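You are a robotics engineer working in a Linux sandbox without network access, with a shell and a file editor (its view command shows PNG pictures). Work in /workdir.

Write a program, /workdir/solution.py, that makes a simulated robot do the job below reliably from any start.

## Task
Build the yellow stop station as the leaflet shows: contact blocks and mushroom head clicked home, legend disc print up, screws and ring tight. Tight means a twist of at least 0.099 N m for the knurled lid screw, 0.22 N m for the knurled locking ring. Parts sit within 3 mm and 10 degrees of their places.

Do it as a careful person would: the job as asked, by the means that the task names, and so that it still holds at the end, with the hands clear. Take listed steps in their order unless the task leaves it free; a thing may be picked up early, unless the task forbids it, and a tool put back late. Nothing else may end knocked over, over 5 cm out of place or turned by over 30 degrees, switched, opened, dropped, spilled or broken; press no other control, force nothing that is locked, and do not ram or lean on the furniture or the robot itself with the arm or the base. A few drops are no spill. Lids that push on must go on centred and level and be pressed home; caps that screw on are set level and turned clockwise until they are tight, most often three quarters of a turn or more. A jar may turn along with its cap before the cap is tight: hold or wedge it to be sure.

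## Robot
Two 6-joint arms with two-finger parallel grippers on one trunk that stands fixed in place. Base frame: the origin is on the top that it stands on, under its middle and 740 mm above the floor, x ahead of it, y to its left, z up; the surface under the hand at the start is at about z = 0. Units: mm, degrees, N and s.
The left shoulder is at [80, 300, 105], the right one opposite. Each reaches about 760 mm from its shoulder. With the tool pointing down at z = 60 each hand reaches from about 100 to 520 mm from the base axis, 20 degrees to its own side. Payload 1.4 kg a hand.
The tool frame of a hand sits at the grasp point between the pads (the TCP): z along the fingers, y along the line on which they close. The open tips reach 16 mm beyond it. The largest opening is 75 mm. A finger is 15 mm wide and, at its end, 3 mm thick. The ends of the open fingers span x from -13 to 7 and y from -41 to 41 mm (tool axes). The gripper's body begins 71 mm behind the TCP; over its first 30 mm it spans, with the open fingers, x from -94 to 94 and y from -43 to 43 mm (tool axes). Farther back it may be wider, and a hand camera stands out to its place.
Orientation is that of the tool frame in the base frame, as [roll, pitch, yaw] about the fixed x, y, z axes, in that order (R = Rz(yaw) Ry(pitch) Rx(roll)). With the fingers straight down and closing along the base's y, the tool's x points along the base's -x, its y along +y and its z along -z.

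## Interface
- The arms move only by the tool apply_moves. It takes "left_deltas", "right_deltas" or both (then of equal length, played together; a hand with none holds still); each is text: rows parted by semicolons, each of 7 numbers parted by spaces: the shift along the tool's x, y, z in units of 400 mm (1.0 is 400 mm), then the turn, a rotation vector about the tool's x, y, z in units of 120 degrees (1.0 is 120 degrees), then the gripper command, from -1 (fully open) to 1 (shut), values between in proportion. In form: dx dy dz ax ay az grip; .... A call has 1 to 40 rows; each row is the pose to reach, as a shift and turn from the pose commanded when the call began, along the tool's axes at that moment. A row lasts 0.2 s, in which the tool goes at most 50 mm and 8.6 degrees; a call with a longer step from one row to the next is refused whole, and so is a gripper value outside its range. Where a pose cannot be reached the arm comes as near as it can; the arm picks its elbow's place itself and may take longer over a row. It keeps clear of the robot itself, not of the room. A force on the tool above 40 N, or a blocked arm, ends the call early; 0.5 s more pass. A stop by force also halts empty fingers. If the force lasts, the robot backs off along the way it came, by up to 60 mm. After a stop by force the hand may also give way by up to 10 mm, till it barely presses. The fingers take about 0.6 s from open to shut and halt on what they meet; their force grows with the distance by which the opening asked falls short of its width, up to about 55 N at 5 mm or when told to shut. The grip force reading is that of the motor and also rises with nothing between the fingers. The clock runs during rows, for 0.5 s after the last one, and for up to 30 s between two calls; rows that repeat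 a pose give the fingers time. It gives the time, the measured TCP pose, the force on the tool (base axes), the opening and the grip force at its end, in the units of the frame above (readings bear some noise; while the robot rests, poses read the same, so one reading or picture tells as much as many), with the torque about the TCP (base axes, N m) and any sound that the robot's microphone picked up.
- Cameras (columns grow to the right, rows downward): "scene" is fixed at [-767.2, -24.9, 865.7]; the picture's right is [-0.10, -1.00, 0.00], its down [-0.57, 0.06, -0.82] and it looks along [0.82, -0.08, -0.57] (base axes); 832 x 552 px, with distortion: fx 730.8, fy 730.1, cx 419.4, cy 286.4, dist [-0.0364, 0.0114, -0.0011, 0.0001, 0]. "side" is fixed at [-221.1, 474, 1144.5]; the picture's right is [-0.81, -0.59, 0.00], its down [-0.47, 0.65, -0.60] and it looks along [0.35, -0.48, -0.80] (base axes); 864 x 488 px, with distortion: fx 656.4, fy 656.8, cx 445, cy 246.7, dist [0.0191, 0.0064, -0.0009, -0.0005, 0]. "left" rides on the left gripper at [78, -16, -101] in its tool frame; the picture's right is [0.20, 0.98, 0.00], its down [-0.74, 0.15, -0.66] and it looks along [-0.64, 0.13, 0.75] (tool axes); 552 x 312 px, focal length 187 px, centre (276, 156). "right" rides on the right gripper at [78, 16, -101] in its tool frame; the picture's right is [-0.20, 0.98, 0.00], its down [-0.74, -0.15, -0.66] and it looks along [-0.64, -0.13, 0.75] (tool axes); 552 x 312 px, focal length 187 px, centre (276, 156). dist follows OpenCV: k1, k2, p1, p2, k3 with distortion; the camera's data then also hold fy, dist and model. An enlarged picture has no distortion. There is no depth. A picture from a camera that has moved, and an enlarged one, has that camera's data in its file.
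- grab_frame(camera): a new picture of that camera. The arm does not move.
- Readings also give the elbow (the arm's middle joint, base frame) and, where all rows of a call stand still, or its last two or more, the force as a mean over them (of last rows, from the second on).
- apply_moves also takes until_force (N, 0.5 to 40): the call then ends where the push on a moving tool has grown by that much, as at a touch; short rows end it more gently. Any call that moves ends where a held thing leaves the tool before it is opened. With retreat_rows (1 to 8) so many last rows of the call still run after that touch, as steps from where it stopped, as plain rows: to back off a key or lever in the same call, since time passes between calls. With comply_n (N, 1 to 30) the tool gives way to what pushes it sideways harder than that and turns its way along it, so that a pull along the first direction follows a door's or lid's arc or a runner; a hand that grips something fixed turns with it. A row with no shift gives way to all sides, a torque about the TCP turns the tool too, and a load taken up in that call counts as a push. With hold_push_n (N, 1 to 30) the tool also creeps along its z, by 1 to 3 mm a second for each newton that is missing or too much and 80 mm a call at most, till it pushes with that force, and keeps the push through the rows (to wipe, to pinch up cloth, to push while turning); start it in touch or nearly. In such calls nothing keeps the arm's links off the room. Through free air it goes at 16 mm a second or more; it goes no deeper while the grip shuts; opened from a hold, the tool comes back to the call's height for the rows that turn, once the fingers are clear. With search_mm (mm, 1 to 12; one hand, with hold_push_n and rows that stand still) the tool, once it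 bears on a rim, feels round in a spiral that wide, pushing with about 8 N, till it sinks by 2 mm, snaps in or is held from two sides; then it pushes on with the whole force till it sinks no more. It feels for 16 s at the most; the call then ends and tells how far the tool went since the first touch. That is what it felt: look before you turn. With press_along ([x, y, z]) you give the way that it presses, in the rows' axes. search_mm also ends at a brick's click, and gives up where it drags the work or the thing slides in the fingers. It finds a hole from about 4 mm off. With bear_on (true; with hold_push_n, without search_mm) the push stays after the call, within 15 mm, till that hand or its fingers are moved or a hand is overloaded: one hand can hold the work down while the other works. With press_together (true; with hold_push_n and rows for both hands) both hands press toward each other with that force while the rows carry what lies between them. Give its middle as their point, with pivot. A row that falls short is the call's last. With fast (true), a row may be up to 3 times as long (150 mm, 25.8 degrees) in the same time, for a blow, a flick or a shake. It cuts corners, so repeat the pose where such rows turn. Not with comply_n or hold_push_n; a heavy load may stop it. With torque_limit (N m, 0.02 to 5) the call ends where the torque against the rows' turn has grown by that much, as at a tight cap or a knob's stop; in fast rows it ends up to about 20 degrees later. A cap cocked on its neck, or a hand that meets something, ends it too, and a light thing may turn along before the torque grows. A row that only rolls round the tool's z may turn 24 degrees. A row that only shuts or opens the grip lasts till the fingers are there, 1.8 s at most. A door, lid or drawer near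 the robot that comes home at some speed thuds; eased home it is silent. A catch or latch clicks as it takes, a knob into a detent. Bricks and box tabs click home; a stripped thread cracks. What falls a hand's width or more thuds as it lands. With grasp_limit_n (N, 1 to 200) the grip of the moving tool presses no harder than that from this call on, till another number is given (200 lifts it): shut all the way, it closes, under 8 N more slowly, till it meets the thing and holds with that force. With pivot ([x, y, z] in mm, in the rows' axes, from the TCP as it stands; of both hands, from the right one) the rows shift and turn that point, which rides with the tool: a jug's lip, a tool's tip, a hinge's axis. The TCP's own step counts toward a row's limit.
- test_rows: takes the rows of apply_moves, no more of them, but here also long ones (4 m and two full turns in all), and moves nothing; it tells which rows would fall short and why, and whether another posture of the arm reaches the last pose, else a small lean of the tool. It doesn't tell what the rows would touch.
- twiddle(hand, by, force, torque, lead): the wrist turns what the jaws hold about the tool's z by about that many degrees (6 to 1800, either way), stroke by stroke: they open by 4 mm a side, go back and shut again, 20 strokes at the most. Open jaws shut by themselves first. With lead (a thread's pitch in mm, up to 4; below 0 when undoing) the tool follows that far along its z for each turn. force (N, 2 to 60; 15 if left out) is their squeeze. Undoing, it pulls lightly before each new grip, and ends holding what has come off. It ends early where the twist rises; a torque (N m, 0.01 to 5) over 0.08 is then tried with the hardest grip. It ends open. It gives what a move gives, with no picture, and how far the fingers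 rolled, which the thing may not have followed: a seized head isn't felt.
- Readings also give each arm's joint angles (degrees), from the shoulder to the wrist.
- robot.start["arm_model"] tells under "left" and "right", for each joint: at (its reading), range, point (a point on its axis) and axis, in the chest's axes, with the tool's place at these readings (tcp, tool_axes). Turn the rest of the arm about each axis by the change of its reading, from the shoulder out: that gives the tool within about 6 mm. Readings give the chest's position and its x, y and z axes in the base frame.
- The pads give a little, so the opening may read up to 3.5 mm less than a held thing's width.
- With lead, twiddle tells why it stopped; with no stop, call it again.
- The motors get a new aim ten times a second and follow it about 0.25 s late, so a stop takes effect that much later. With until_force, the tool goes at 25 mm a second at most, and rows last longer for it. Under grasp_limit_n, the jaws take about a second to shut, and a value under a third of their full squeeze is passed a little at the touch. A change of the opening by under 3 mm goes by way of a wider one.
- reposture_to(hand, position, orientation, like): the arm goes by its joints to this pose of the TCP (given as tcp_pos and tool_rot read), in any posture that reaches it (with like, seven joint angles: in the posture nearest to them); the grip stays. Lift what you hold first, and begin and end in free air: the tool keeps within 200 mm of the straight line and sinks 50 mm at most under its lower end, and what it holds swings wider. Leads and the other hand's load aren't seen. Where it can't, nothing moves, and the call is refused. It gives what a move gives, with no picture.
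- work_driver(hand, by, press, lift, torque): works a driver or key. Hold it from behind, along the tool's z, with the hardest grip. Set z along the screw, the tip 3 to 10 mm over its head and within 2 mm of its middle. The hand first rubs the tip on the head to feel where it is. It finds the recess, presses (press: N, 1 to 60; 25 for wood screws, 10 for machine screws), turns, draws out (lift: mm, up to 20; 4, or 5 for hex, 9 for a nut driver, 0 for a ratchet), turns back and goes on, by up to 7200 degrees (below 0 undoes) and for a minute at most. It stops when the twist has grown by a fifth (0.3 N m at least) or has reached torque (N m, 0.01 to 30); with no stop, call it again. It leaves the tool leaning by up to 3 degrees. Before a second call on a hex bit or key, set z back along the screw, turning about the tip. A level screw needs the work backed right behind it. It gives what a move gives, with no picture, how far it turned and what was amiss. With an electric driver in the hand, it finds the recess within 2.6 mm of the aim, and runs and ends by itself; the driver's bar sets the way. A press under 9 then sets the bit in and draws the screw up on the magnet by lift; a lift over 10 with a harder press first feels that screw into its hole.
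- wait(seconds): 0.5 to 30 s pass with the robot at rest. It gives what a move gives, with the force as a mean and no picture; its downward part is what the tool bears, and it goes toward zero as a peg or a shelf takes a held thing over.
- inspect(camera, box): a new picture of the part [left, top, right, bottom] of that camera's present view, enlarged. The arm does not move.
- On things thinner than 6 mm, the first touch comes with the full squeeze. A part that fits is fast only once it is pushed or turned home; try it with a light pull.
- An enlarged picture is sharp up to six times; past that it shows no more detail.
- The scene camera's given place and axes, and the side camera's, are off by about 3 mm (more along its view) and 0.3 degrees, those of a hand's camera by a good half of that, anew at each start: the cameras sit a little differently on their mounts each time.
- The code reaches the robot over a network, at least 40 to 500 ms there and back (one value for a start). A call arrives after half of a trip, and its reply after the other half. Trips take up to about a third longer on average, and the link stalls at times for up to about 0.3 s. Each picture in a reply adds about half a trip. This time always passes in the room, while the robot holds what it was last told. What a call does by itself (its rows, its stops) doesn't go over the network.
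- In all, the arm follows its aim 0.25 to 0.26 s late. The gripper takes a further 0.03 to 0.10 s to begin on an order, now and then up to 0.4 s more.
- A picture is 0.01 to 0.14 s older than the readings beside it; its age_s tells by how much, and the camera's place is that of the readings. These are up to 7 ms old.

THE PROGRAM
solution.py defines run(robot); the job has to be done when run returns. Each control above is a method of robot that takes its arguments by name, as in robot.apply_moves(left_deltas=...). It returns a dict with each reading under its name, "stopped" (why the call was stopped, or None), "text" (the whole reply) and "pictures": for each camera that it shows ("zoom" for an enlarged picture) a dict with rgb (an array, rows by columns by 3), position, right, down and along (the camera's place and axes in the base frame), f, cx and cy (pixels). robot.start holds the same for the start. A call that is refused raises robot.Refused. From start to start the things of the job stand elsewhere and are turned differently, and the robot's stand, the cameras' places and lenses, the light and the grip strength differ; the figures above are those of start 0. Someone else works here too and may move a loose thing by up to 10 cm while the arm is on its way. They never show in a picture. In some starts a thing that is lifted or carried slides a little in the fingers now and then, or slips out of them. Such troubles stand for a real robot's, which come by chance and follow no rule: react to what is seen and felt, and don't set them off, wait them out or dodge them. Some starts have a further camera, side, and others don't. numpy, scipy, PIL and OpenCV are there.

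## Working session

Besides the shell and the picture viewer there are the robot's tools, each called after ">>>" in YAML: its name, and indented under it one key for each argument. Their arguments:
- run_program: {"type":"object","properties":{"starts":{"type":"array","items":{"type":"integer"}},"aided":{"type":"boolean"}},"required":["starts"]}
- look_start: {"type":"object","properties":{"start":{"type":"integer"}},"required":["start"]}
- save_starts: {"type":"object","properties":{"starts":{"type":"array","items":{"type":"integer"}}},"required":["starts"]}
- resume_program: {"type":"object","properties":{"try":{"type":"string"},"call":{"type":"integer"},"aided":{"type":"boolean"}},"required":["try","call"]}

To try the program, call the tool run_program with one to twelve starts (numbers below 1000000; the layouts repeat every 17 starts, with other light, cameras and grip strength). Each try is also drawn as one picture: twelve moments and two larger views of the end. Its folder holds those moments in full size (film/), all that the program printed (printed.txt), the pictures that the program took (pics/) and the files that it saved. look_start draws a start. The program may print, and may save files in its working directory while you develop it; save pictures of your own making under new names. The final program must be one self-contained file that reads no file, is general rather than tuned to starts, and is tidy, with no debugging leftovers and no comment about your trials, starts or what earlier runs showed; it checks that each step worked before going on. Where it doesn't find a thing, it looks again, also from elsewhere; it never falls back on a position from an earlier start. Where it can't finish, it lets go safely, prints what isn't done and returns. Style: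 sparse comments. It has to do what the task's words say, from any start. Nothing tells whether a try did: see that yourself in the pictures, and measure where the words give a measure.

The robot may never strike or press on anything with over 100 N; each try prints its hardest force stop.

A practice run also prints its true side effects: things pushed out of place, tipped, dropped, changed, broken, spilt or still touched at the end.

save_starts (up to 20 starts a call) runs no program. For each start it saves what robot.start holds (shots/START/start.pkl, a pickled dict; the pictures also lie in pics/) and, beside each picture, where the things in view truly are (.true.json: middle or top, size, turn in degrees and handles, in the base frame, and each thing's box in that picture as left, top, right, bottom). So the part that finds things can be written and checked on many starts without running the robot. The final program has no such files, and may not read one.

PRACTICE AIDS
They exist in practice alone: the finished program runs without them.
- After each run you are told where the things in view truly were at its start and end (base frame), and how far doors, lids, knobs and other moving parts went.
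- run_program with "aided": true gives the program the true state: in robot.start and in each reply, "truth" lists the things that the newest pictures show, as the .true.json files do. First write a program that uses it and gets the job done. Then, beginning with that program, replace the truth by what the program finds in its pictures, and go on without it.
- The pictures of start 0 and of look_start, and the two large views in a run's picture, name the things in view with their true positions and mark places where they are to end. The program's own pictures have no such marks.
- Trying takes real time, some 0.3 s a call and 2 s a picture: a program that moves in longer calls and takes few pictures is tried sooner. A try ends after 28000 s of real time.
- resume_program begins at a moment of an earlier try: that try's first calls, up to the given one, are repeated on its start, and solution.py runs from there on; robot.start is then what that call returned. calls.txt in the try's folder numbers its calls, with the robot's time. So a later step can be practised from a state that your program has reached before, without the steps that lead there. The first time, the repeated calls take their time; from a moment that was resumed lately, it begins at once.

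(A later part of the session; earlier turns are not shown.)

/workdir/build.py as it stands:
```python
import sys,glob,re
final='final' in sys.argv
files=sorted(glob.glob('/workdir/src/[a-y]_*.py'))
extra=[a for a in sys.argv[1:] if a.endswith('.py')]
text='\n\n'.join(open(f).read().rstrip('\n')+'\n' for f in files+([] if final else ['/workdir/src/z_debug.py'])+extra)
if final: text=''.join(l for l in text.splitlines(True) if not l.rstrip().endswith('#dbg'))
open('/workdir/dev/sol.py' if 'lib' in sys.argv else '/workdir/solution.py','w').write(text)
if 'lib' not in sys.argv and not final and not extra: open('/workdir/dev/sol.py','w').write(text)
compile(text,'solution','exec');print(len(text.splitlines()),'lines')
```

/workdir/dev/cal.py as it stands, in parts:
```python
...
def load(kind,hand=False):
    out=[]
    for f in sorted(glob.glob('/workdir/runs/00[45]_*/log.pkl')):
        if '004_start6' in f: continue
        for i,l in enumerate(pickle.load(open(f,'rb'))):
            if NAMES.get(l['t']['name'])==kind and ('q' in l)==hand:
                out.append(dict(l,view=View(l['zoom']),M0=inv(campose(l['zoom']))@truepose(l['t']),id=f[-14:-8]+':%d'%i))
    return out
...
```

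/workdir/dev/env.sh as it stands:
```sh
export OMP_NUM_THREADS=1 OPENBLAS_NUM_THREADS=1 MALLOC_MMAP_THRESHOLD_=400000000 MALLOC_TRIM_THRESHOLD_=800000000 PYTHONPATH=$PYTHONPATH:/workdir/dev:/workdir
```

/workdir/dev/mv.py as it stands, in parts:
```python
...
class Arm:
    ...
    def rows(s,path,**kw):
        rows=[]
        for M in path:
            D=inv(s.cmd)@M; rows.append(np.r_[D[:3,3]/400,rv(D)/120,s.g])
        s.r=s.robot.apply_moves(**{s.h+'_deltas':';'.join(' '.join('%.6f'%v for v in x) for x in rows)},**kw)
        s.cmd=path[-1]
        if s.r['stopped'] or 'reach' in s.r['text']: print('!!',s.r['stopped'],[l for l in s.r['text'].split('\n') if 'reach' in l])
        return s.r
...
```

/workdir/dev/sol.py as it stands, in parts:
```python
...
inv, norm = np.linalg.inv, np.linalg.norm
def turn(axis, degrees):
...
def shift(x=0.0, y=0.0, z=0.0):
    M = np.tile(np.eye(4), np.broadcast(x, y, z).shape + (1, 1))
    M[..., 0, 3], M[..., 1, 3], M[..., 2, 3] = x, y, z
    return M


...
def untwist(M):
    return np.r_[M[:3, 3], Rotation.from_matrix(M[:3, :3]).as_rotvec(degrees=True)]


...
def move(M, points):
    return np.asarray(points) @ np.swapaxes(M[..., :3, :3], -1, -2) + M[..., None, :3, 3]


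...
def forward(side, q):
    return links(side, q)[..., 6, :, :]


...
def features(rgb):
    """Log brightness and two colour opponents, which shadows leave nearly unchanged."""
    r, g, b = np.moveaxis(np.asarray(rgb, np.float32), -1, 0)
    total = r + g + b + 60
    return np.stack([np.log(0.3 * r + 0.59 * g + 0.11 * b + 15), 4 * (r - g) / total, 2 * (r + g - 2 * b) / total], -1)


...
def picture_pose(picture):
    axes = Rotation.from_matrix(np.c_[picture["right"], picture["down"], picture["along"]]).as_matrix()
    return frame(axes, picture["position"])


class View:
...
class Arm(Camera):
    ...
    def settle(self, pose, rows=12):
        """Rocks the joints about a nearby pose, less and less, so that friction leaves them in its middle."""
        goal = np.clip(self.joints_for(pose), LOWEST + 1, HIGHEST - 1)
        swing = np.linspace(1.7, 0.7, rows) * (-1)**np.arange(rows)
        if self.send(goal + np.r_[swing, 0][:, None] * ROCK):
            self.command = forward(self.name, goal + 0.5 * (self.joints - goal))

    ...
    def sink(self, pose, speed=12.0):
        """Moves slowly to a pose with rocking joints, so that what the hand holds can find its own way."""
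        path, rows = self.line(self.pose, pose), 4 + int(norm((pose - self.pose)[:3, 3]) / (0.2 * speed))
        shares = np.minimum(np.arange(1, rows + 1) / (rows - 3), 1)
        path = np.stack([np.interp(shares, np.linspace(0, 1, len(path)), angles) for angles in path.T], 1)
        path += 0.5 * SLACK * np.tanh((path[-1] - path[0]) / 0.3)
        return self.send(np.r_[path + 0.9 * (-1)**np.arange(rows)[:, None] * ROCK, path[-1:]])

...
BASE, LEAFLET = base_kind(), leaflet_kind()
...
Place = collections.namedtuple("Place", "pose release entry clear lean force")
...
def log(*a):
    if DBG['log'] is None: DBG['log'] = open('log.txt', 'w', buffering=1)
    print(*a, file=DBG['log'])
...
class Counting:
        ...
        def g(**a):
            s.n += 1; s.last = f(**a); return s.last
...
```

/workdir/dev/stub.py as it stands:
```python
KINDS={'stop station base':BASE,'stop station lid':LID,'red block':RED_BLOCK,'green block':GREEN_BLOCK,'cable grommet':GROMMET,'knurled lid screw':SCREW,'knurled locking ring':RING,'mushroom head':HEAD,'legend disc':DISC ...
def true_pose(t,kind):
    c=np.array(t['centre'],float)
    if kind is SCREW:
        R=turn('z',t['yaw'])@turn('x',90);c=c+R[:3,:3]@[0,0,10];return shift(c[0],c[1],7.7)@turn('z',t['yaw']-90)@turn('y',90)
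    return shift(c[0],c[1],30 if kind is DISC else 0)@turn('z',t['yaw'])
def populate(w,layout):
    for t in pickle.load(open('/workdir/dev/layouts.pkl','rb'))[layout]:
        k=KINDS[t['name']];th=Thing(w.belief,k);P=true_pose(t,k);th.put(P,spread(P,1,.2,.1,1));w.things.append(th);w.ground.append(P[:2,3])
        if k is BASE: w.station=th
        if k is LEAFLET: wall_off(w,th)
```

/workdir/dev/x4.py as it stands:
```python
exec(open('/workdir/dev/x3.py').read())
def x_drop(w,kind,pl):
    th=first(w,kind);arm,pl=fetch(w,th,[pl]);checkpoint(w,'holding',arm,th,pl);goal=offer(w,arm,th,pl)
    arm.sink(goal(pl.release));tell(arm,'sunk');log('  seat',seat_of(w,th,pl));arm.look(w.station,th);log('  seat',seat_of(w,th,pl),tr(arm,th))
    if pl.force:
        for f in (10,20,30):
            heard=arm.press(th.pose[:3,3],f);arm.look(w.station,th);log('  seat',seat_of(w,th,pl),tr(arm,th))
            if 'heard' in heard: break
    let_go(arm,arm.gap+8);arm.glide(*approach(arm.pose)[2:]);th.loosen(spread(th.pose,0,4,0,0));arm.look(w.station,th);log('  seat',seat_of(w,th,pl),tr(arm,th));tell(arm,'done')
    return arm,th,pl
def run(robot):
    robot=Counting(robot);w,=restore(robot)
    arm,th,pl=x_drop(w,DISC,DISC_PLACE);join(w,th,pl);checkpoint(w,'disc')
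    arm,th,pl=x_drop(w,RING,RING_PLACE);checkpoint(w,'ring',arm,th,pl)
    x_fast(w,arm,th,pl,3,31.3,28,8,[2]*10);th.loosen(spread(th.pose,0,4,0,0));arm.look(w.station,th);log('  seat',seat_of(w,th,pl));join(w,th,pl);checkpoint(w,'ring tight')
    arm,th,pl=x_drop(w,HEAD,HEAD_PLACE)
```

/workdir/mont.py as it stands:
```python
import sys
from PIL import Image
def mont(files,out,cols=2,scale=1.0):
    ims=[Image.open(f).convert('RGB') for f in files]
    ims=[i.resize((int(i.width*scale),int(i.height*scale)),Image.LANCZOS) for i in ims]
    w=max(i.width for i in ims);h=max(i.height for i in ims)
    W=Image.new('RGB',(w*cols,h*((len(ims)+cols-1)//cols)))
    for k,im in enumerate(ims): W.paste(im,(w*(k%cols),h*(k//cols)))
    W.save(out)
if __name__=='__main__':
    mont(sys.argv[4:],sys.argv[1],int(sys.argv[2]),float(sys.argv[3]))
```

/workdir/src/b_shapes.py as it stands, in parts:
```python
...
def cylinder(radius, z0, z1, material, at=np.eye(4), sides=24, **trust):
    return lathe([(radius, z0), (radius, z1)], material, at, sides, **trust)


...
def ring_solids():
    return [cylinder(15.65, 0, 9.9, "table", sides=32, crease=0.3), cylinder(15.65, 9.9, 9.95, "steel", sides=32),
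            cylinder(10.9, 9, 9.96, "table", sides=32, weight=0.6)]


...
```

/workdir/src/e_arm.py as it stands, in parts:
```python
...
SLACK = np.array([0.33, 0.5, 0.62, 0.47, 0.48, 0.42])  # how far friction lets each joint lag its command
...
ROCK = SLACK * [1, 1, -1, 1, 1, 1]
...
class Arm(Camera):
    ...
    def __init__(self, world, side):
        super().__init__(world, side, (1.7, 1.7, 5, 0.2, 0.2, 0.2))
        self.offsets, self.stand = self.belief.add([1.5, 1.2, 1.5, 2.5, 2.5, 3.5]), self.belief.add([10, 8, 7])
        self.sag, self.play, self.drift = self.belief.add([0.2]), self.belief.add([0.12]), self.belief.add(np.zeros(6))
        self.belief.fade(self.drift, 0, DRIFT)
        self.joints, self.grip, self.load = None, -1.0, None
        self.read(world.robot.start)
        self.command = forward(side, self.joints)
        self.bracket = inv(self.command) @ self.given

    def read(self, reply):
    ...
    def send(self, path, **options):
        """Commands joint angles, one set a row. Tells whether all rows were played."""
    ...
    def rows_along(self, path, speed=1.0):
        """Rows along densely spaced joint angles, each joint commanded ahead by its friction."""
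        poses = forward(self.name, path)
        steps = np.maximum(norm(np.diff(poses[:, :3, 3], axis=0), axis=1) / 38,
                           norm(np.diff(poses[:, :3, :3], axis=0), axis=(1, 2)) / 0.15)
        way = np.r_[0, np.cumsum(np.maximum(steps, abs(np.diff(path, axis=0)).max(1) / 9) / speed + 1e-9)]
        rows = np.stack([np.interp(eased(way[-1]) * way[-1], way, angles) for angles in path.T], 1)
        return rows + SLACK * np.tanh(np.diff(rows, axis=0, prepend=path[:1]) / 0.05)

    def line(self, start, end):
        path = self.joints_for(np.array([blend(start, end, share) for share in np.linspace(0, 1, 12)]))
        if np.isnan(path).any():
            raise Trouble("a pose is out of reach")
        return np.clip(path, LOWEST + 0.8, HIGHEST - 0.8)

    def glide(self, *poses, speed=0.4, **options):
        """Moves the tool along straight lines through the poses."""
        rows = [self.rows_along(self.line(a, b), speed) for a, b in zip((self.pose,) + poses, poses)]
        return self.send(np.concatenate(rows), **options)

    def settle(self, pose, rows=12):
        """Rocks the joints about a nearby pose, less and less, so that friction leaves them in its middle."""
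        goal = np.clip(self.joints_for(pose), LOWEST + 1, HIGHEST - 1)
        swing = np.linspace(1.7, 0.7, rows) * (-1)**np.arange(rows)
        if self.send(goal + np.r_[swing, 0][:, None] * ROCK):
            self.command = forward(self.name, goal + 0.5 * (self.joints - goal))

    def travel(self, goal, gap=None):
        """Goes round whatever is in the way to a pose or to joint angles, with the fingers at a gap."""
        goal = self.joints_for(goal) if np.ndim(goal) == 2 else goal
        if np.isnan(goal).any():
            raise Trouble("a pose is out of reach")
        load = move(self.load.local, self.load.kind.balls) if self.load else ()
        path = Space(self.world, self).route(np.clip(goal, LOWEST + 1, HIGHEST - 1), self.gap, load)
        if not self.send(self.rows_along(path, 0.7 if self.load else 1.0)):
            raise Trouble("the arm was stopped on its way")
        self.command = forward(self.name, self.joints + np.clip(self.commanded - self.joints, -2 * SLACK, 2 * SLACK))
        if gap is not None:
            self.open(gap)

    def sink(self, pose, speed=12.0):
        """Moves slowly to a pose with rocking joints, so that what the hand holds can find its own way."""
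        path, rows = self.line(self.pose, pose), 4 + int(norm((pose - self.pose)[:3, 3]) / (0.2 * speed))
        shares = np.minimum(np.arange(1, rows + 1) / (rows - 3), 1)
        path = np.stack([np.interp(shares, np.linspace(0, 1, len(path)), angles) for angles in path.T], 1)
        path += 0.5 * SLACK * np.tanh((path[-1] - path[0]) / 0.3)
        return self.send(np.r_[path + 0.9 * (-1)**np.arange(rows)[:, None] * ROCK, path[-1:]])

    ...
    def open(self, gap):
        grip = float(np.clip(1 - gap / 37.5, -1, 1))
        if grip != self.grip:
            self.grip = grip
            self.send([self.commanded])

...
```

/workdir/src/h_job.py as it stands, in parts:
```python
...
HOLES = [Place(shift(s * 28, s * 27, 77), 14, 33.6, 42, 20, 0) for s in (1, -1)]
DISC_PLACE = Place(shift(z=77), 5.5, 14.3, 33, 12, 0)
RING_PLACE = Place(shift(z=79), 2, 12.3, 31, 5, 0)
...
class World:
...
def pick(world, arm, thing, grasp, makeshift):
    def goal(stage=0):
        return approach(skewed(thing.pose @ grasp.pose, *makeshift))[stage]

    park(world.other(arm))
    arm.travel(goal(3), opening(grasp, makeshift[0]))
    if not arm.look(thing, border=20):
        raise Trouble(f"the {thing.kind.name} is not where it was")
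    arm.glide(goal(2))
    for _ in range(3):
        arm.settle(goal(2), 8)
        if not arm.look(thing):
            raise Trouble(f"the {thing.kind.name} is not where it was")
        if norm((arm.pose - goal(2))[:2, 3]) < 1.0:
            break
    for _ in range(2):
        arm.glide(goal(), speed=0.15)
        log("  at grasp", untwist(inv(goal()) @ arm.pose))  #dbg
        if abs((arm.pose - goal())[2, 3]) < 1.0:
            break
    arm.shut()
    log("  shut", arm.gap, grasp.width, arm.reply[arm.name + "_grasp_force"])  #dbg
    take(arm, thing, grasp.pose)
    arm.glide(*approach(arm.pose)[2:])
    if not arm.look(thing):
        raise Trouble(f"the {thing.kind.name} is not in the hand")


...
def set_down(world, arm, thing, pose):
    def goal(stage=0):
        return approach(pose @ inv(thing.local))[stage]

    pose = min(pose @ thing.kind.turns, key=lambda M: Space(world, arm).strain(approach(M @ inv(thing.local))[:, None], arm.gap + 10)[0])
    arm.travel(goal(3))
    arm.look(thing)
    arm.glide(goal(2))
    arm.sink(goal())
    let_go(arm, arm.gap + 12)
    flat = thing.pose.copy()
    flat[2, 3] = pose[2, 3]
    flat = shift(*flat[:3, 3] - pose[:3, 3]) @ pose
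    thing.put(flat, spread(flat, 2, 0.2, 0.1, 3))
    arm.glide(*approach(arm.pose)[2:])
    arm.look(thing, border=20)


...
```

```bash
cd /workdir && . dev/env.sh && python3 - <<'EOF'
p='src/e_arm.py';s=open(p).read()
s=s.replace('''        self.joints, self.grip, self.load = None, -1.0, None
''','''        self.joints, self.grip, self.load, self.trim = None, -1.0, None, np.zeros(6)
''')
s=s.replace('''        return rows + SLACK * np.tanh(np.diff(rows, axis=0, prepend=path[:1]) / 0.05)
''','''        return rows + self.trim + SLACK * np.tanh(np.diff(rows, axis=0, prepend=path[:1]) / 0.05)

    def learn(self, goal):
        """Trims later commands by a part of what the last free move has missed its goal by."""
        self.trim = np.clip(self.trim + 0.5 * np.clip(goal - self.joints, -SLACK, SLACK), -1.5 * SLACK, 1.5 * SLACK)
''')
s=s.replace('''        rows = [self.rows_along(self.line(a, b), speed) for a, b in zip((self.pose,) + poses, poses)]
        return self.send(np.concatenate(rows), **options)
''','''        lines = [self.line(a, b) for a, b in zip((self.pose,) + poses, poses)]
        if self.send(np.concatenate([self.rows_along(line, speed) for line in lines])):
            self.learn(lines[-1][-1])
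''')
s=s.replace("def glide(self, *poses, speed=0.4, **options)","def glide(self, *poses, speed=0.4)")
s=s.replace('''        if self.send(goal + np.r_[swing, 0][:, None] * ROCK):
            self.command = forward(self.name, goal + 0.5 * (self.joints - goal))
''','''        if self.send(goal + self.trim + np.r_[swing, 0][:, None] * ROCK):
            self.learn(goal)
''')
s=s.replace('''        self.command = forward(self.name, self.joints + np.clip(self.commanded - self.joints, -2 * SLACK, 2 * SLACK))
''','''        self.learn(path[-1])
''')
s=s.replace("path += 0.5 * SLACK * np.tanh((path[-1] - path[0]) / 0.3)","path += self.trim + 0.5 * SLACK * np.tanh((path[-1] - path[0]) / 0.3)")
open(p,'w').write(s)
p='src/h_job.py';s=open(p).read()
s=s.replace("DISC_PLACE = Place(shift(z=77), 5.5,","DISC_PLACE = Place(shift(z=77), 7.5,")
s=s.replace('''untwist(inv(goal()) @ arm.pose))  #dbg''','''untwist(inv(goal()) @ arm.pose), arm.trim)  #dbg''')
open(p,'w').write(s)
EOF
git init -q 2>/dev/null; grep -n "self.command" src/*.py; sed -i 's/w,=restore(robot)/w,=restore(robot)\n    for a in w.arms: a.trim=np.zeros(6)/' dev/x4.py; python3 build.py dev/x4.py
```

```text
src/e_arm.py:27:        self.command = forward(side, self.joints)
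src/e_arm.py:28:        self.bracket = inv(self.command) @ self.given
src/e_arm.py:92:            rows = [np.r_[untwist(inv(self.command) @ M) / np.repeat([400, 120], 3), self.grip] for M in poses]
src/e_arm.py:95:            self.command = poses[-1]
src/e_arm.py:98:                self.command = forward(self.name, self.joints)
src/e_arm.py:104:        return inverse(self.name, self.command)
src/e_arm.py:162:        start, lead = self.commanded, -force / 1000 * np.degrees(J[2]) / STIFFNESS
src/e_arm.py:168:        self.send(np.linspace(self.commanded, self.joints + 0.15 * lead, 4)[1:])
src/e_arm.py:175:            self.send([self.commanded])
src/e_arm.py:179:        self.send([self.commanded], grasp_limit_n=force)
1258 lines
```

```bash
cd /workdir && rm -rf .git && . dev/env.sh && python3 - <<'EOF'
p='src/e_arm.py';s=open(p).read()
s=s.replace('''self.joints, self.grip, self.load, self.trim = None, -1.0, None, np.zeros(6)''','''self.joints, self.grip, self.load = None, -1.0, None''')
s=s.replace("rows + self.trim + SLACK","rows + SLACK").replace("goal + self.trim + ","goal + ").replace("path += self.trim + ","path += ")
s=s.replace('''        """Trims later commands by a part of what the last free move has missed its goal by."""
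        self.trim = np.clip(self.trim + 0.5 * np.clip(goal - self.joints, -SLACK, SLACK), -1.5 * SLACK, 1.5 * SLACK)
''','''        """Puts half of what a free move has missed down to sag, which later commands then make up for."""
        self.command = forward(self.name, self.commanded + 0.5 * np.clip(self.joints - goal, -2 * SLACK, 2 * SLACK))
''')
open(p,'w').write(s)
p='src/h_job.py';s=open(p).read()
s=s.replace(''', arm.trim)  #dbg''',''')  #dbg''')
open(p,'w').write(s)
EOF
sed -i '/a.trim/d' dev/x4.py; python3 build.py dev/x4.py
```

```text
1257 lines
```

>>> resume_program:
  try: "015_start3"
  call: 42
  aided: true

```text
start 3: the program crashed; ended at 136 s after 46 calls; force stops 0; side effects: none; picture: runs/020_start3/film.png
truly, at the start (base frame, mm): stop station base middle [380.0, -214.0, 24.0], turned 47.0 degrees; cable grommet middle [440.0, -133.0, 10.0], turned -3.0 degrees; cable grommet middle [239.0, -36.0, 10.0], turned 127.0 degrees; stop station lid middle [459.0, -444.0, 30.0], turned 30.0 degrees; legend disc middle [576.0, -224.0, 31.0], turned -57.0 degrees; contact block middle [323.0, 17.0, 22.0], turned -90.0 degrees; contact block middle [230.0, -163.0, 22.0], turned 19.0 degrees; contact block middle [291.0, -38.0, 22.0], turned 157.0 degrees; knurled lid screw middle [443.0, -54.0, 8.0], turned 10.0 degrees; knurled lid screw middle [303.0, -128.0, 8.0], turned -99.0 degrees; knurled locking ring middle [608.0, -407.0, 5.0], turned 108.0 degrees; mushroom head middle [70.0, -77.0, 11.0], turned -7.0 degrees; screw holder middle [551.0, -186.0, 18.0], turned -57.0 degrees; stop station leaflet middle [563.0, 18.0, 133.0], turned -46.0 degrees
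truly, at the end (base frame, mm): stop station base middle [380.0, -214.0, 24.0], turned 47.0 degrees; cable grommet middle [440.0, -133.0, 10.0], turned -3.0 degrees; cable grommet middle [239.0, -36.0, 10.0], turned 127.0 degrees; stop station lid middle [380.0, -214.0, 73.0], turned 47.0 degrees; legend disc middle [380.0, -214.0, 79.0], turned -43.0 degrees; contact block middle [323.0, 17.0, 22.0], turned -90.0 degrees; contact block middle [230.0, -163.0, 22.0], turned 19.0 degrees; contact block middle [291.0, -38.0, 22.0], turned 157.0 degrees; knurled lid screw middle [443.0, -54.0, 8.0], turned 10.0 degrees; knurled lid screw middle [303.0, -128.0, 8.0], turned -99.0 degrees; knurled locking ring middle [612.0, -396.0, 5.0], turned 112.0 degrees; mushroom head middle [70.0, -77.0, 11.0], turned -7.0 degrees; screw holder middle [551.0, -186.0, 18.0], turned -57.0 degrees; stop station leaflet middle [563.0, 18.0, 133.0], turned -46.0 degrees
Traceback (most recent call last):
  File "solution.py", line 1255, in run
    arm,th,pl=x_drop(w,RING,RING_PLACE);checkpoint(w,'ring',arm,th,pl)
              ~~~~~~^^^^^^^^^^^^^^^^^^^
  File "solution.py", line 1244, in x_drop
    th=first(w,kind);arm,pl=fetch(w,th,[pl]);checkpoint(w,'holding',arm,th,pl);goal=offer(w,arm,th,pl)
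                            ~~~~~^^^^^^^^^^^
  File "solution.py", line 1146, in fetch
    pick(world, arm, thing, grasp, makeshift)
    ~~~~^^^^^^^^^^^^^^^^^^^^^^^^^^^^^^^^^^^^^
  File "solution.py", line 1083, in pick
    raise Trouble(f"the {thing.kind.name} is not in the hand")
<run_path>.Trouble: the ring is not in the hand
```

```bash
cd /workdir && grep -v ' ok s=0.[789]' runs/020*/log.txt | sed 's/(\[3[78].\.0, -214.0, 24.0\], 47.0), //' | cut -c1-200; cat runs/020*/printed.txt | tail -5
```

```text
  plan legend disc right total 4.0 direct lean 22 w 56.6 0.0 None tilt 0.00
  at grasp [ 0.05  0.09  0.28 -0.15  0.39 -0.07]
  shut 54.6 56.6 52.0
CHECKPOINT 56 holding 
  miss [-0.76  0.66 21.    0.49 -0.33  0.11]
  miss [-2.08  0.35 17.31  0.11  0.24  0.16]
  miss [-0.07  0.16 18.52  0.19 -0.05  0.04]
  >> sunk t=110 F [1.0, 0.2, 1.2] T [0.0, 0.02, -0.01] gap 54.5 []
  seat [ 0.34 -0.96  7.38 -0.2  -0.    0.09]
  seat [ 0.25 -0.64  7.76 -0.15 -0.01  0.18] [([380.0, -214.0, 86.0], -43.0)]
  seat [ 0.05 -0.55  6.36 -0.36  0.03  0.08] [([380.0, -214.0, 79.0], -43.0)]
  >> done t=114 F [-0.2, 0.6, -2.2] T [-0.02, -0.07, 0.0] gap 62.9 []
CHECKPOINT 73 disc 
  plan ring right total 6.0 direct lean 32 w 31.3 0.0 None tilt 0.00
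  fit019 right ring ok s=0.67 z=0.7 len=91 [ 0.58 -0.14  0.2  -0.01  0.08  0.14]
  fit020 right ring ok s=0.62 z=1.4 len=91 [ 0.26 -0.06  0.26 -0.02  0.06  0.14]
  fit021 right ring ok s=0.62 z=1.6 len=91 [ 0.78 -0.44  0.26 -0.01  0.03  0.2 ]
  at grasp [ 2.37  0.99  0.32 -0.03  0.41  0.09]
  at grasp [-6.36 -1.97 -2.46  0.03 -0.88 -0.02]
  shut 0.0 31.3 39.1
  fit022 right ring(held) BAD s=0.01 z=0.4 len=82 [ 0.01  0.05 -0.16 -0.41  0.24 -0.01]
    pick(world, arm, thing, grasp, makeshift)
    ~~~~^^^^^^^^^^^^^^^^^^^^^^^^^^^^^^^^^^^^^
  File "solution.py", line 1083, in pick
    raise Trouble(f"the {thing.kind.name} is not in the hand")
<run_path>.Trouble: the ring is not in the hand
```

```bash
cd /workdir && . dev/env.sh && tail -22 runs/020*/log.txt | cut -c1-150; python3 mont.py /tmp/a.png 3 1 runs/020_start3/fits/{003,015,017,019,021,022}.jpg
```

```text
  fit012 right base ok s=0.92 z=0.8 len=267 [-0.39 -0.22  0.02  0.09  0.1  -0.06]
  fit013 right legend disc(held) ok s=0.91 z=0.3 len=88 [ 0.02  0.01  0.   -0.03  0.03  0.05]
  miss [-0.07  0.16 18.52  0.19 -0.05  0.04]
  >> sunk t=110 F [1.0, 0.2, 1.2] T [0.0, 0.02, -0.01] gap 54.5 []
  seat [ 0.34 -0.96  7.38 -0.2  -0.    0.09]
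  fit014 right base ok s=0.93 z=0.3 len=289 [0.01 0.11 0.07 0.02 0.01 0.  ]
  fit015 right legend disc(held) ok s=0.88 z=0.1 len=53 [-0.01 -0.02  0.01  0.02  0.01  0.02]
  seat [ 0.25 -0.64  7.76 -0.15 -0.01  0.18] [([380.0, -214.0, 24.0], 47.0), ([380.0, -214.0, 86.0], -43.0)]
  fit016 right base ok s=0.95 z=0.5 len=343 [-0.11 -0.29  0.14  0.03 -0.01 -0.04]
  fit017 right legend disc ok s=0.91 z=0.4 len=32 [-0.02 -0.22 -1.35 -0.04 -0.17 -0.09]
  seat [ 0.05 -0.55  6.36 -0.36  0.03  0.08] [([380.0, -214.0, 24.0], 47.0), ([380.0, -214.0, 79.0], -43.0)]
  >> done t=114 F [-0.2, 0.6, -2.2] T [-0.02, -0.07, 0.0] gap 62.9 []
CHECKPOINT 73 disc 
  plan ring right total 6.0 direct lean 32 w 31.3 0.0 None tilt 0.00
  fit018 right ring ok s=0.75 z=1.0 len=96 [-0.51  0.33  0.68 -0.05  0.08 -0.03]
  fit019 right ring ok s=0.67 z=0.7 len=91 [ 0.58 -0.14  0.2  -0.01  0.08  0.14]
  fit020 right ring ok s=0.62 z=1.4 len=91 [ 0.26 -0.06  0.26 -0.02  0.06  0.14]
  fit021 right ring ok s=0.62 z=1.6 len=91 [ 0.78 -0.44  0.26 -0.01  0.03  0.2 ]
  at grasp [ 2.37  0.99  0.32 -0.03  0.41  0.09]
  at grasp [-6.36 -1.97 -2.46  0.03 -0.88 -0.02]
  shut 0.0 31.3 39.1
  fit022 right ring(held) BAD s=0.01 z=0.4 len=82 [ 0.01  0.05 -0.16 -0.41  0.24 -0.01]
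```

View /tmp/a.png

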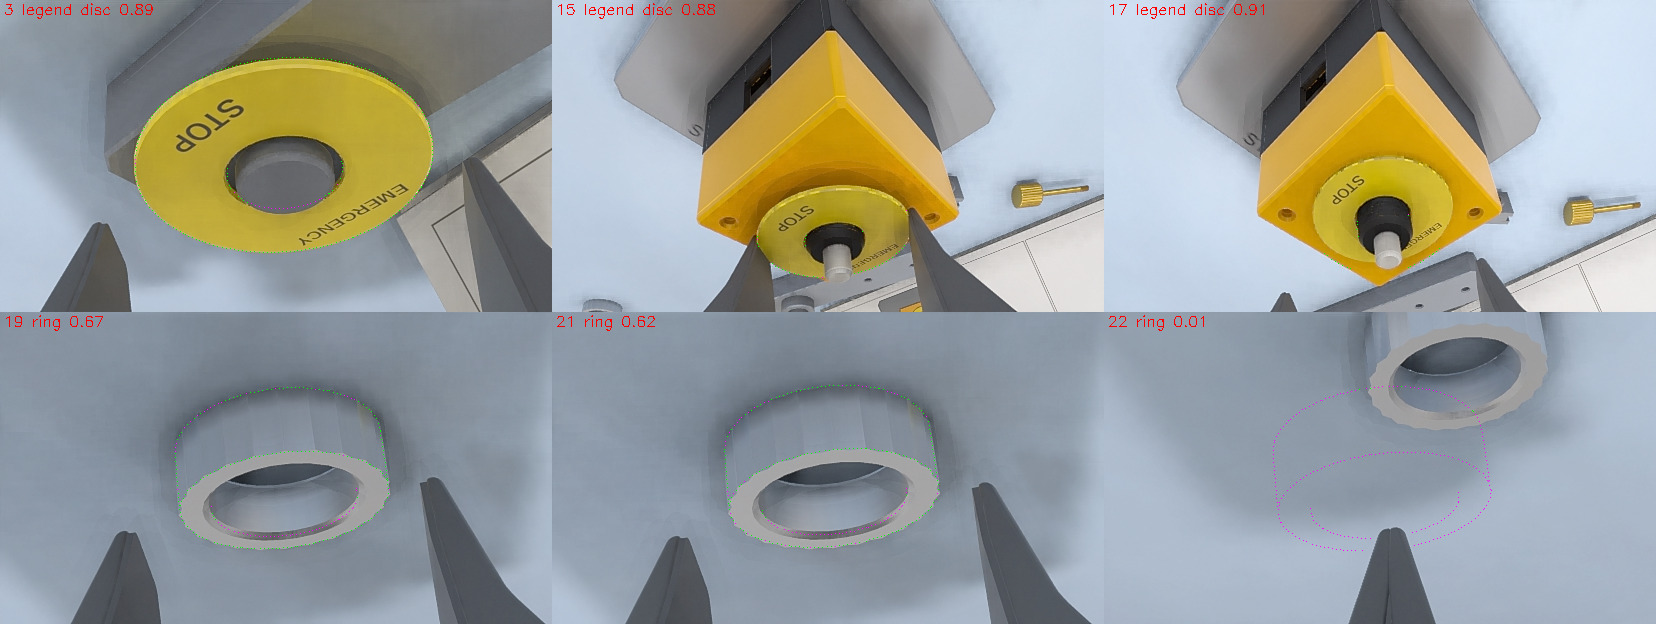

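```bash
cd /workdir && . dev/env.sh && python3 - <<'EOF'
p='src/h_job.py';s=open(p).read()
s=s.replace('''    for _ in range(2):
        arm.glide(goal(), speed=0.15)
        log("  at grasp", untwist(inv(goal()) @ arm.pose))  #dbg
        if abs((arm.pose - goal())[2, 3]) < 1.0:
            break
''','''    arm.sink(goal())
    for _ in range(3):
        log("  at grasp", (arm.pose - goal())[:3, 3])  #dbg
        if norm((arm.pose - goal())[:3, 3] * [0.5, 0.5, 1]) < 1.3:
            break
        arm.settle(goal(), 6)
''')
open(p,'w').write(s)
p='src/b_shapes.py';s=open(p).read()
s=s.replace('cylinder(10.9, 9, 9.96','cylinder(12, 9, 9.96')
open(p,'w').write(s)
EOF
sed -i '/x_drop(w,DISC/d; s/th.loosen(spread(th.pose,0,4,0,0));arm.look(w.station,th);log(.  seat.,seat_of(w,th,pl),tr/th.loosen(spread(th.pose,0,3,0,0));arm.look(w.station,th);log("  seat",seat_of(w,th,pl),tr/' dev/x4.py; python3 build.py dev/x4.py; echo /workdir/runs/020_start3/ck_73.pkl > dev/resume.txt; sed -n '1p;41,44p;$p' runs/020_start3/calls.txt
```

```text
1257 lines
1 2.9 s apply_moves
41 68.5 s apply_moves
42 68.0 s inspect
43 71.0 s apply_moves
44 72.9 s apply_moves
88 135.7 s inspect
```

>>> resume_program:
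  try: "020_start3"
  call: 73
  aided: true

```text
start 3: the program ran to its end; ended at 346 s after 137 calls; force stops 0; side effects: none; picture: runs/021_start3/film.png
truly, at the start (base frame, mm): stop station base middle [380.0, -214.0, 24.0], turned 47.0 degrees; cable grommet middle [440.0, -133.0, 10.0], turned -3.0 degrees; cable grommet middle [239.0, -36.0, 10.0], turned 127.0 degrees; stop station lid middle [459.0, -444.0, 30.0], turned 30.0 degrees; legend disc middle [576.0, -224.0, 31.0], turned -57.0 degrees; contact block middle [323.0, 17.0, 22.0], turned -90.0 degrees; contact block middle [230.0, -163.0, 22.0], turned 19.0 degrees; contact block middle [291.0, -38.0, 22.0], turned 157.0 degrees; knurled lid screw middle [443.0, -54.0, 8.0], turned 10.0 degrees; knurled lid screw middle [303.0, -128.0, 8.0], turned -99.0 degrees; knurled locking ring middle [608.0, -407.0, 5.0], turned 108.0 degrees; mushroom head middle [70.0, -77.0, 11.0], turned -7.0 degrees; screw holder middle [551.0, -186.0, 18.0], turned -57.0 degrees; stop station leaflet middle [563.0, 18.0, 133.0], turned -46.0 degrees
truly, at the end (base frame, mm): stop station base middle [380.0, -214.0, 24.0], turned 47.0 degrees; cable grommet middle [440.0, -133.0, 10.0], turned -3.0 degrees; cable grommet middle [239.0, -36.0, 10.0], turned 127.0 degrees; stop station lid middle [379.0, -213.0, 73.0], turned 46.0 degrees; legend disc middle [379.0, -214.0, 79.0], turned -39.0 degrees; contact block middle [323.0, 17.0, 22.0], turned -90.0 degrees; contact block middle [230.0, -163.0, 22.0], turned 19.0 degrees; contact block middle [291.0, -38.0, 22.0], turned 157.0 degrees; knurled lid screw middle [443.0, -54.0, 8.0], turned 10.0 degrees; knurled lid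 screw middle [303.0, -128.0, 8.0], turned -99.0 degrees; knurled locking ring middle [379.0, -213.0, 85.0], turned -23.0 degrees; mushroom head middle [380.0, -214.0, 104.0], turned 2.0 degrees; screw holder middle [551.0, -186.0, 18.0], turned -57.0 degrees; stop station leaflet middle [563.0, 18.0, 133.0], turned -46.0 degrees
```

```bash
cd /workdir && grep -v ' ok s=0.[789]' runs/021*/log.txt | sed 's/(\[3[78].\.0, -214.0, 24.0\], 47.0), //' | cut -c1-200; cat runs/021*/printed.txt | tail -3
```

```text
  plan ring right total 6.0 direct lean 32 w 31.3 0.0 None tilt 0.00
  fit002 right ring ok s=0.64 z=0.6 len=92 [ 0.34  0.01  0.02 -0.02  0.09  0.18]
  fit003 right ring ok s=0.63 z=1.5 len=91 [ 0.91 -0.46  0.28 -0.01  0.06  0.24]
  fit004 right ring ok s=0.67 z=0.7 len=92 [ 0.69 -0.33  0.02 -0.01  0.04  0.19]
  at grasp [1.1  0.09 2.74]
  at grasp [1.14 0.86 1.54]
  at grasp [-0.75 -0.31  0.13]
  shut 30.1 31.3 50.3
  fit005 right ring(held) ok s=0.67 z=2.7 len=82 [-0.43 -1.19  1.36 -0.24 -0.41 -0.15]
CHECKPOINT 89 holding 
  fit009 right ring(held) ok s=0.68 z=0.2 len=92 [ 0.05  0.07  0.03  0.05 -0.01  0.03]
  miss [ 0.16  1.03 16.8   0.21 -0.09 -0.21]
  fit011 right ring(held) ok s=0.65 z=0.2 len=88 [ 0.02  0.04  0.02  0.04 -0.03  0.02]
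  miss [-0.8  -0.51 17.11  0.02  0.07  0.01]
  fit013 right ring(held) ok s=0.67 z=0.2 len=90 [ 0.04  0.05  0.03  0.04 -0.01  0.02]
  miss [ 0.8   0.72 16.26  0.14 -0.13  0.34]
  fit015 right ring(held) ok s=0.66 z=0.2 len=88 [ 0.02  0.03  0.01  0.04 -0.02  0.02]
  miss [ 0.09 -0.74 17.22  0.01 -0.09  0.06]
  fit017 right ring(held) ok s=0.69 z=0.1 len=90 [ 0.03  0.04  0.02  0.03 -0.02  0.02]
  miss [-0.06  0.37 16.92  0.11  0.04  0.06]
  >> sunk t=169 F [-1.5, 0.4, 7.5] T [-0.17, 0.06, -0.03] gap 30.1 []
  seat [-0.7  -0.28  9.35 -0.57 -0.59  0.19]
  fit019 right ring(held) ok s=0.67 z=0.5 len=87 [ 0.02  0.05  0.05  0.09 -0.04  0.01]
  seat [-0.77  0.32  9.97 -0.49 -0.41  0.25] [([380.0, -214.0, 94.0], 132.0)]
  fit021 right ring BAD s=0.53 z=0.4 len=108 [ 0.22  0.18  0.65  0.1  -0.2   0.22]
  seat [-0.8   0.35  9.95 -0.49 -0.41  0.26] [([380.0, -214.0, 93.0], 134.0)]
  >> done t=173 F [-0.8, 0.7, -1.9] T [-0.02, -0.08, -0.02] gap 38.6 []
CHECKPOINT 110 ring 
sweep 90.0 -153.0
  >> stroke t=190 F [2.2, -2.0, 6.2] T [-0.16, -0.1, 0.1] gap 30.8 []
   lag [ 0.04  0.39  1.23 -0.91  0.18  0.45] [([380.0, -214.0, 92.0], -107.0)]
   back [-1.25 -0.47  2.6  -0.26  0.05 -0.12]
  >> stroke t=203 F [4.7, -1.4, 2.3] T [-0.06, 0.1, 0.06] gap 31.0 []
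   lag [ 0.22  0.21 -0.38  0.29 -0.42  0.23] [([379.0, -214.0, 92.0], 9.0)]
   back [-0.42 -0.    1.87 -0.16  0.15 -0.01]
  >> stroke t=215 F [2.1, -0.6, 0.2] T [-0.05, -0.08, 0.08] gap 30.5 []
   lag [ 0.36 -0.54  0.59 -0.29  0.05  0.88] [([380.0, -214.0, 91.0], 127.0)]
   back [ 0.09 -0.46  0.88 -0.07  0.05 -0.21]
  >> stroke t=227 F [2.5, -0.7, 1.7] T [-0.02, -0.12, 0.09] gap 30.7 []
   lag [ 0.14 -0.62  0.79 -0.57 -0.08  0.46] [([380.0, -214.0, 90.0], -115.0)]
   back [-1.25 -0.04  3.08 -0.07  0.05 -0.21]
  >> stroke t=238 F [1.2, -2.9, 0.8] T [0.09, -0.03, 0.08] gap 30.8 []
   lag [ 0.11 -0.5   0.28 -0.19 -0.4   0.23] [([380.0, -214.0, 89.0], 2.0)]
   back [ 0.56  0.76  1.98 -0.27  0.05 -0.02]
  >> stroke t=250 F [3.7, 0.0, 1.7] T [-0.03, -0.03, 0.09] gap 30.6 []
   lag [ 0.08 -0.5   0.43 -0.1  -0.07  0.4 ] [([380.0, -214.0, 88.0], 120.0)]
   back [-0.02 -1.04  2.29 -0.07  0.05 -0.01]
  >> stroke t=262 F [-2.7, -0.5, -0.3] T [-0.02, -0.05, 0.1] gap 30.6 []
   lag [ 0.27 -0.4   0.37 -0.25 -0.04  0.69] [([380.0, -214.0, 87.0], -122.0)]
   back [-0.11 -0.69  1.39 -0.06  0.05  0.09]
  >> stroke t=274 F [3.1, -0.5, 1.8] T [-0.02, 0.01, 0.11] gap 31.1 []
   lag [ 0.21 -0.45  0.41 -0.23 -0.03  0.54] [([380.0, -214.0, 85.0], -5.0)]
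   back [-1.89 -0.28  2.39 -0.16  0.05 -0.21]
  a -2 roll -114.07 lag 0.87 T [0.01, -0.02, 0.03] [([379.0, -214.0, 86.0], -6.0)] []
  a -4 roll -111.95 lag 0.86 T [0.03, 0.01, 0.09] [([379.0, -215.0, 86.0], -8.0)] []
  a -6 roll -109.78 lag 0.79 T [0.03, -0.05, 0.05] [([380.0, -215.0, 86.0], -10.0)] []
  a -8 roll -107.44 lag 0.53 T [-0.06, 0.07, 0.06] [([379.0, -215.0, 86.0], -12.0)] []
  a -10 roll -105.55 lag 0.72 T [0.02, -0.06, 0.1] [([379.0, -215.0, 86.0], -14.0)] []
  a -12 roll -103.70 lag 0.94 T [-0.02, -0.02, 0.11] [([379.0, -215.0, 86.0], -16.0)] []
  a -14 roll -101.50 lag 0.80 T [0.01, 0.05, 0.05] [([379.0, -215.0, 86.0], -18.0)] []
  a -16 roll -99.46 lag 0.81 T [0.0, -0.01, 0.05] [([379.0, -215.0, 86.0], -20.0)] []
  a -18 roll -97.21 lag 0.60 T [0.01, -0.03, 0.08] [([379.0, -215.0, 86.0], -22.0)] []
  a -20 roll -95.27 lag 0.69 T [0.03, -0.04, 0.07] [([379.0, -215.0, 86.0], -24.0)] []
  fit024 right ring BAD s=0.45 z=1.5 len=154 [ 0.78 -1.62 -1.95  0.22 -0.12  0.21]
  seat [-0.82  0.28 10.1  -0.45 -0.44  0.39]
CHECKPOINT 179 ring tight 
  plan mushroom head right total 3.9 direct lean 12 w 38.2 0.0 None tilt 0.00
  at grasp [-0.33 -0.46 -1.16]
  shut 37.3 38.2 50.5
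CHECKPOINT 189 holding 
  miss [ 0.12  0.18 15.08  0.09 -0.06  0.37]
  >> sunk t=333 F [-1.5, 0.1, 3.3] T [-0.05, 0.05, 0.02] gap 37.3 []
  seat [ 0.74 -1.06  7.35 -0.55 -0.81 -0.  ]
  seat [ 1.04 -0.95  7.85 -0.52 -0.85 -0.01] [([379.0, -214.0, 110.0], 2.0)]
  press 10 F [0.35, -0.19, 9.33] z 117.0 []
  seat [ 0.87 -0.93  6.58 -0.39 -0.74  0.02] [([379.0, -214.0, 109.0], 2.0)]
  press 20 F [3.01, 1.16, 18.83] z 111.4 ['heard: snap']
  seat [ 0.65 -0.78  1.66  0.13 -0.2  -0.  ] [([380.0, -214.0, 104.0], 2.0)]
  seat [ 0.59 -0.51  2.   -0.25 -0.8  -0.15] [([380.0, -214.0, 104.0], 2.0)]
  >> done t=346 F [-1.4, -0.7, -2.1] T [0.01, -0.04, 0.01] gap 44.9 []
```

```bash
cd /workdir && . dev/env.sh
ls runs/021_start3/fits | tail -1; python3 mont.py /tmp/a.png 3 1 runs/021_start3/fits/{003,017,021,024,026,041}.jpg
```

```text
039.jpgTraceback (most recent call last):
  File "/workdir/mont.py", line 11, in <module>
    mont(sys.argv[4:],sys.argv[1],int(sys.argv[2]),float(sys.argv[3]))
    ~~~~^^^^^^^^^^^^^^^^^^^^^^^^^^^^^^^^^^^^^^^^^^^^^^^^^^^^^^^^^^^^^^
  File "/workdir/mont.py", line 4, in mont
    ims=[Image.open(f).convert('RGB') for f in files]
         ~~~~~~~~~~^^^
    fp = builtins.open(filename, "rb")
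FileNotFoundError: [Errno 2] No such file or directory: 'runs/021_start3/fits/041.jpg'
```

View /tmp/a.png

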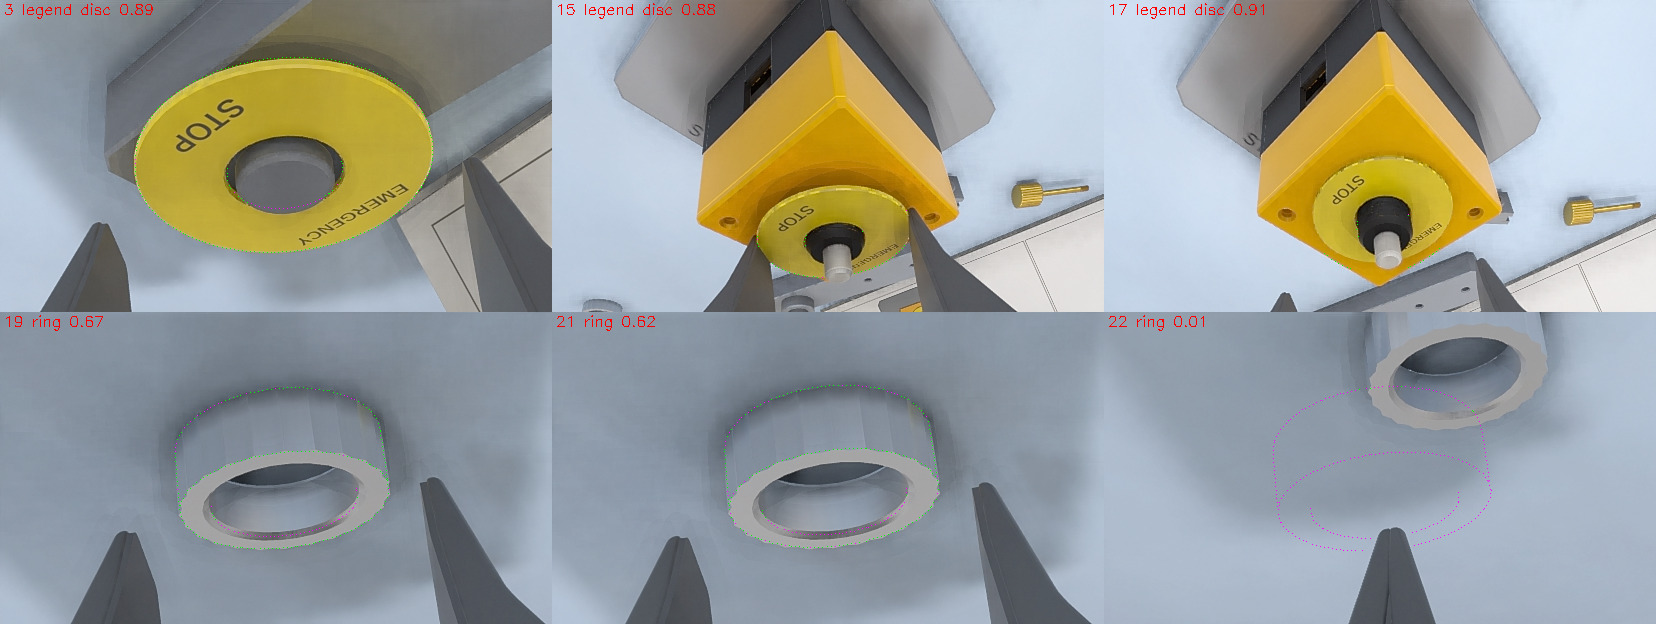

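```bash
cd /workdir && . dev/env.sh && python3 mont.py /tmp/a.png 3 1 runs/021_start3/fits/{003,017,021,024,026,039}.jpg
```

```text
(no output)
```

View /tmp/a.png

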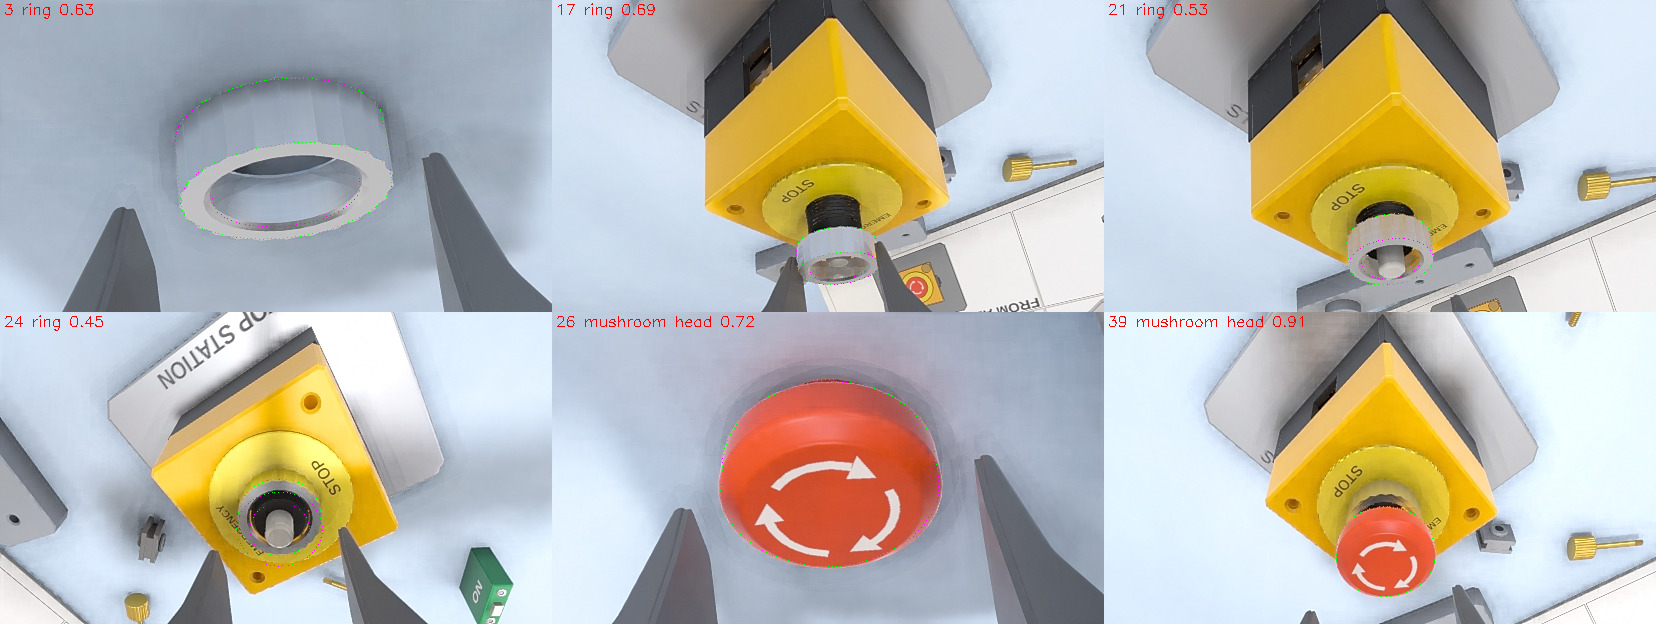

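```bash
cd /workdir && . dev/env.sh && python3 build.py lib && cat > /tmp/t.py <<'EOF'
exec(open('/workdir/dev/sol.py').read());exec(open('/workdir/dev/stub.py').read())
L=pickle.load(open('/workdir/dev/layouts.pkl','rb'));rows=[]
u,v=np.meshgrid(np.arange(-220,220,1.),np.arange(315,-10,-1.))
allm=[]
for s in range(17):
    t=[t for t in L[s] if 'leaflet' in t['name']][0];P=true_pose(t,LEAFLET)@shift(y=-96)@turn('x',-30);best=None
    for k in (s,s+17):
        st=pickle.load(open(f'shots/{k}/start.pkl','rb'))
        for c in ('scene','side'):
            p=st['pictures'][c];V=View(p);X=move(inv(picture_pose(p))@P,np.c_[u.ravel(),0*u.ravel(),v.ravel()])
            xy=X[:,:2]/X[:,2:];r2=(xy**2).sum(1,keepdims=True);d=p['dist'];px=(xy*(1+d[0]*r2+d[1]*r2**2)*V.focal+V.centre).reshape(u.shape+(2,)).astype(np.float32)
            im=cv2.remap(p['rgb'],px[...,0],px[...,1],cv2.INTER_CUBIC);g=im.mean(2);allm.append(im)
            q=(g[60:140,100:330]>0.6*np.median(g)).mean()**3*np.linalg.det(np.c_[px[100,201]-px[100,200],px[101,200]-px[100,200]])
            if best is None or q>best[0]: best=q,im
    rows.append(best[1][30:150,100:340])
med=np.median(allm,0).astype(np.uint8);Image.fromarray(med).save('/tmp/med.png')
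rows+=[rows[0]*0]
sheet=np.vstack([np.hstack(rows[i:i+3]) for i in range(0,18,3)])
m=np.zeros((720,880,3),np.uint8);m[:650]=cv2.resize(med,None,fx=2,fy=2)
Image.fromarray(np.hstack([sheet,m])).save('/tmp/a.png')
f=features(med)
for name,mask in (('y',(f[...,2]>.6)&(f[...,1]<.9)),):
    n,lab,stt,cen=cv2.connectedComponentsWithStats(mask.astype(np.uint8))
    for i in range(1,n):
        if stt[i,4]>30: print(name,round(cen[i,0]-220),round(315-cen[i,1]),stt[i,2:])
EOF
python3 /tmp/t.py
```

```text
1240 lines
y 153 235 [ 35  27 668]
y -48 143 [ 30  34 699]
y -149 138 [ 33  21 458]
y 156 130 [16 10 79]
y 56 111 [  69   29 1087]
y -100 61 [  51   44 1427]
y 102 48 [  45   42 1279]
```

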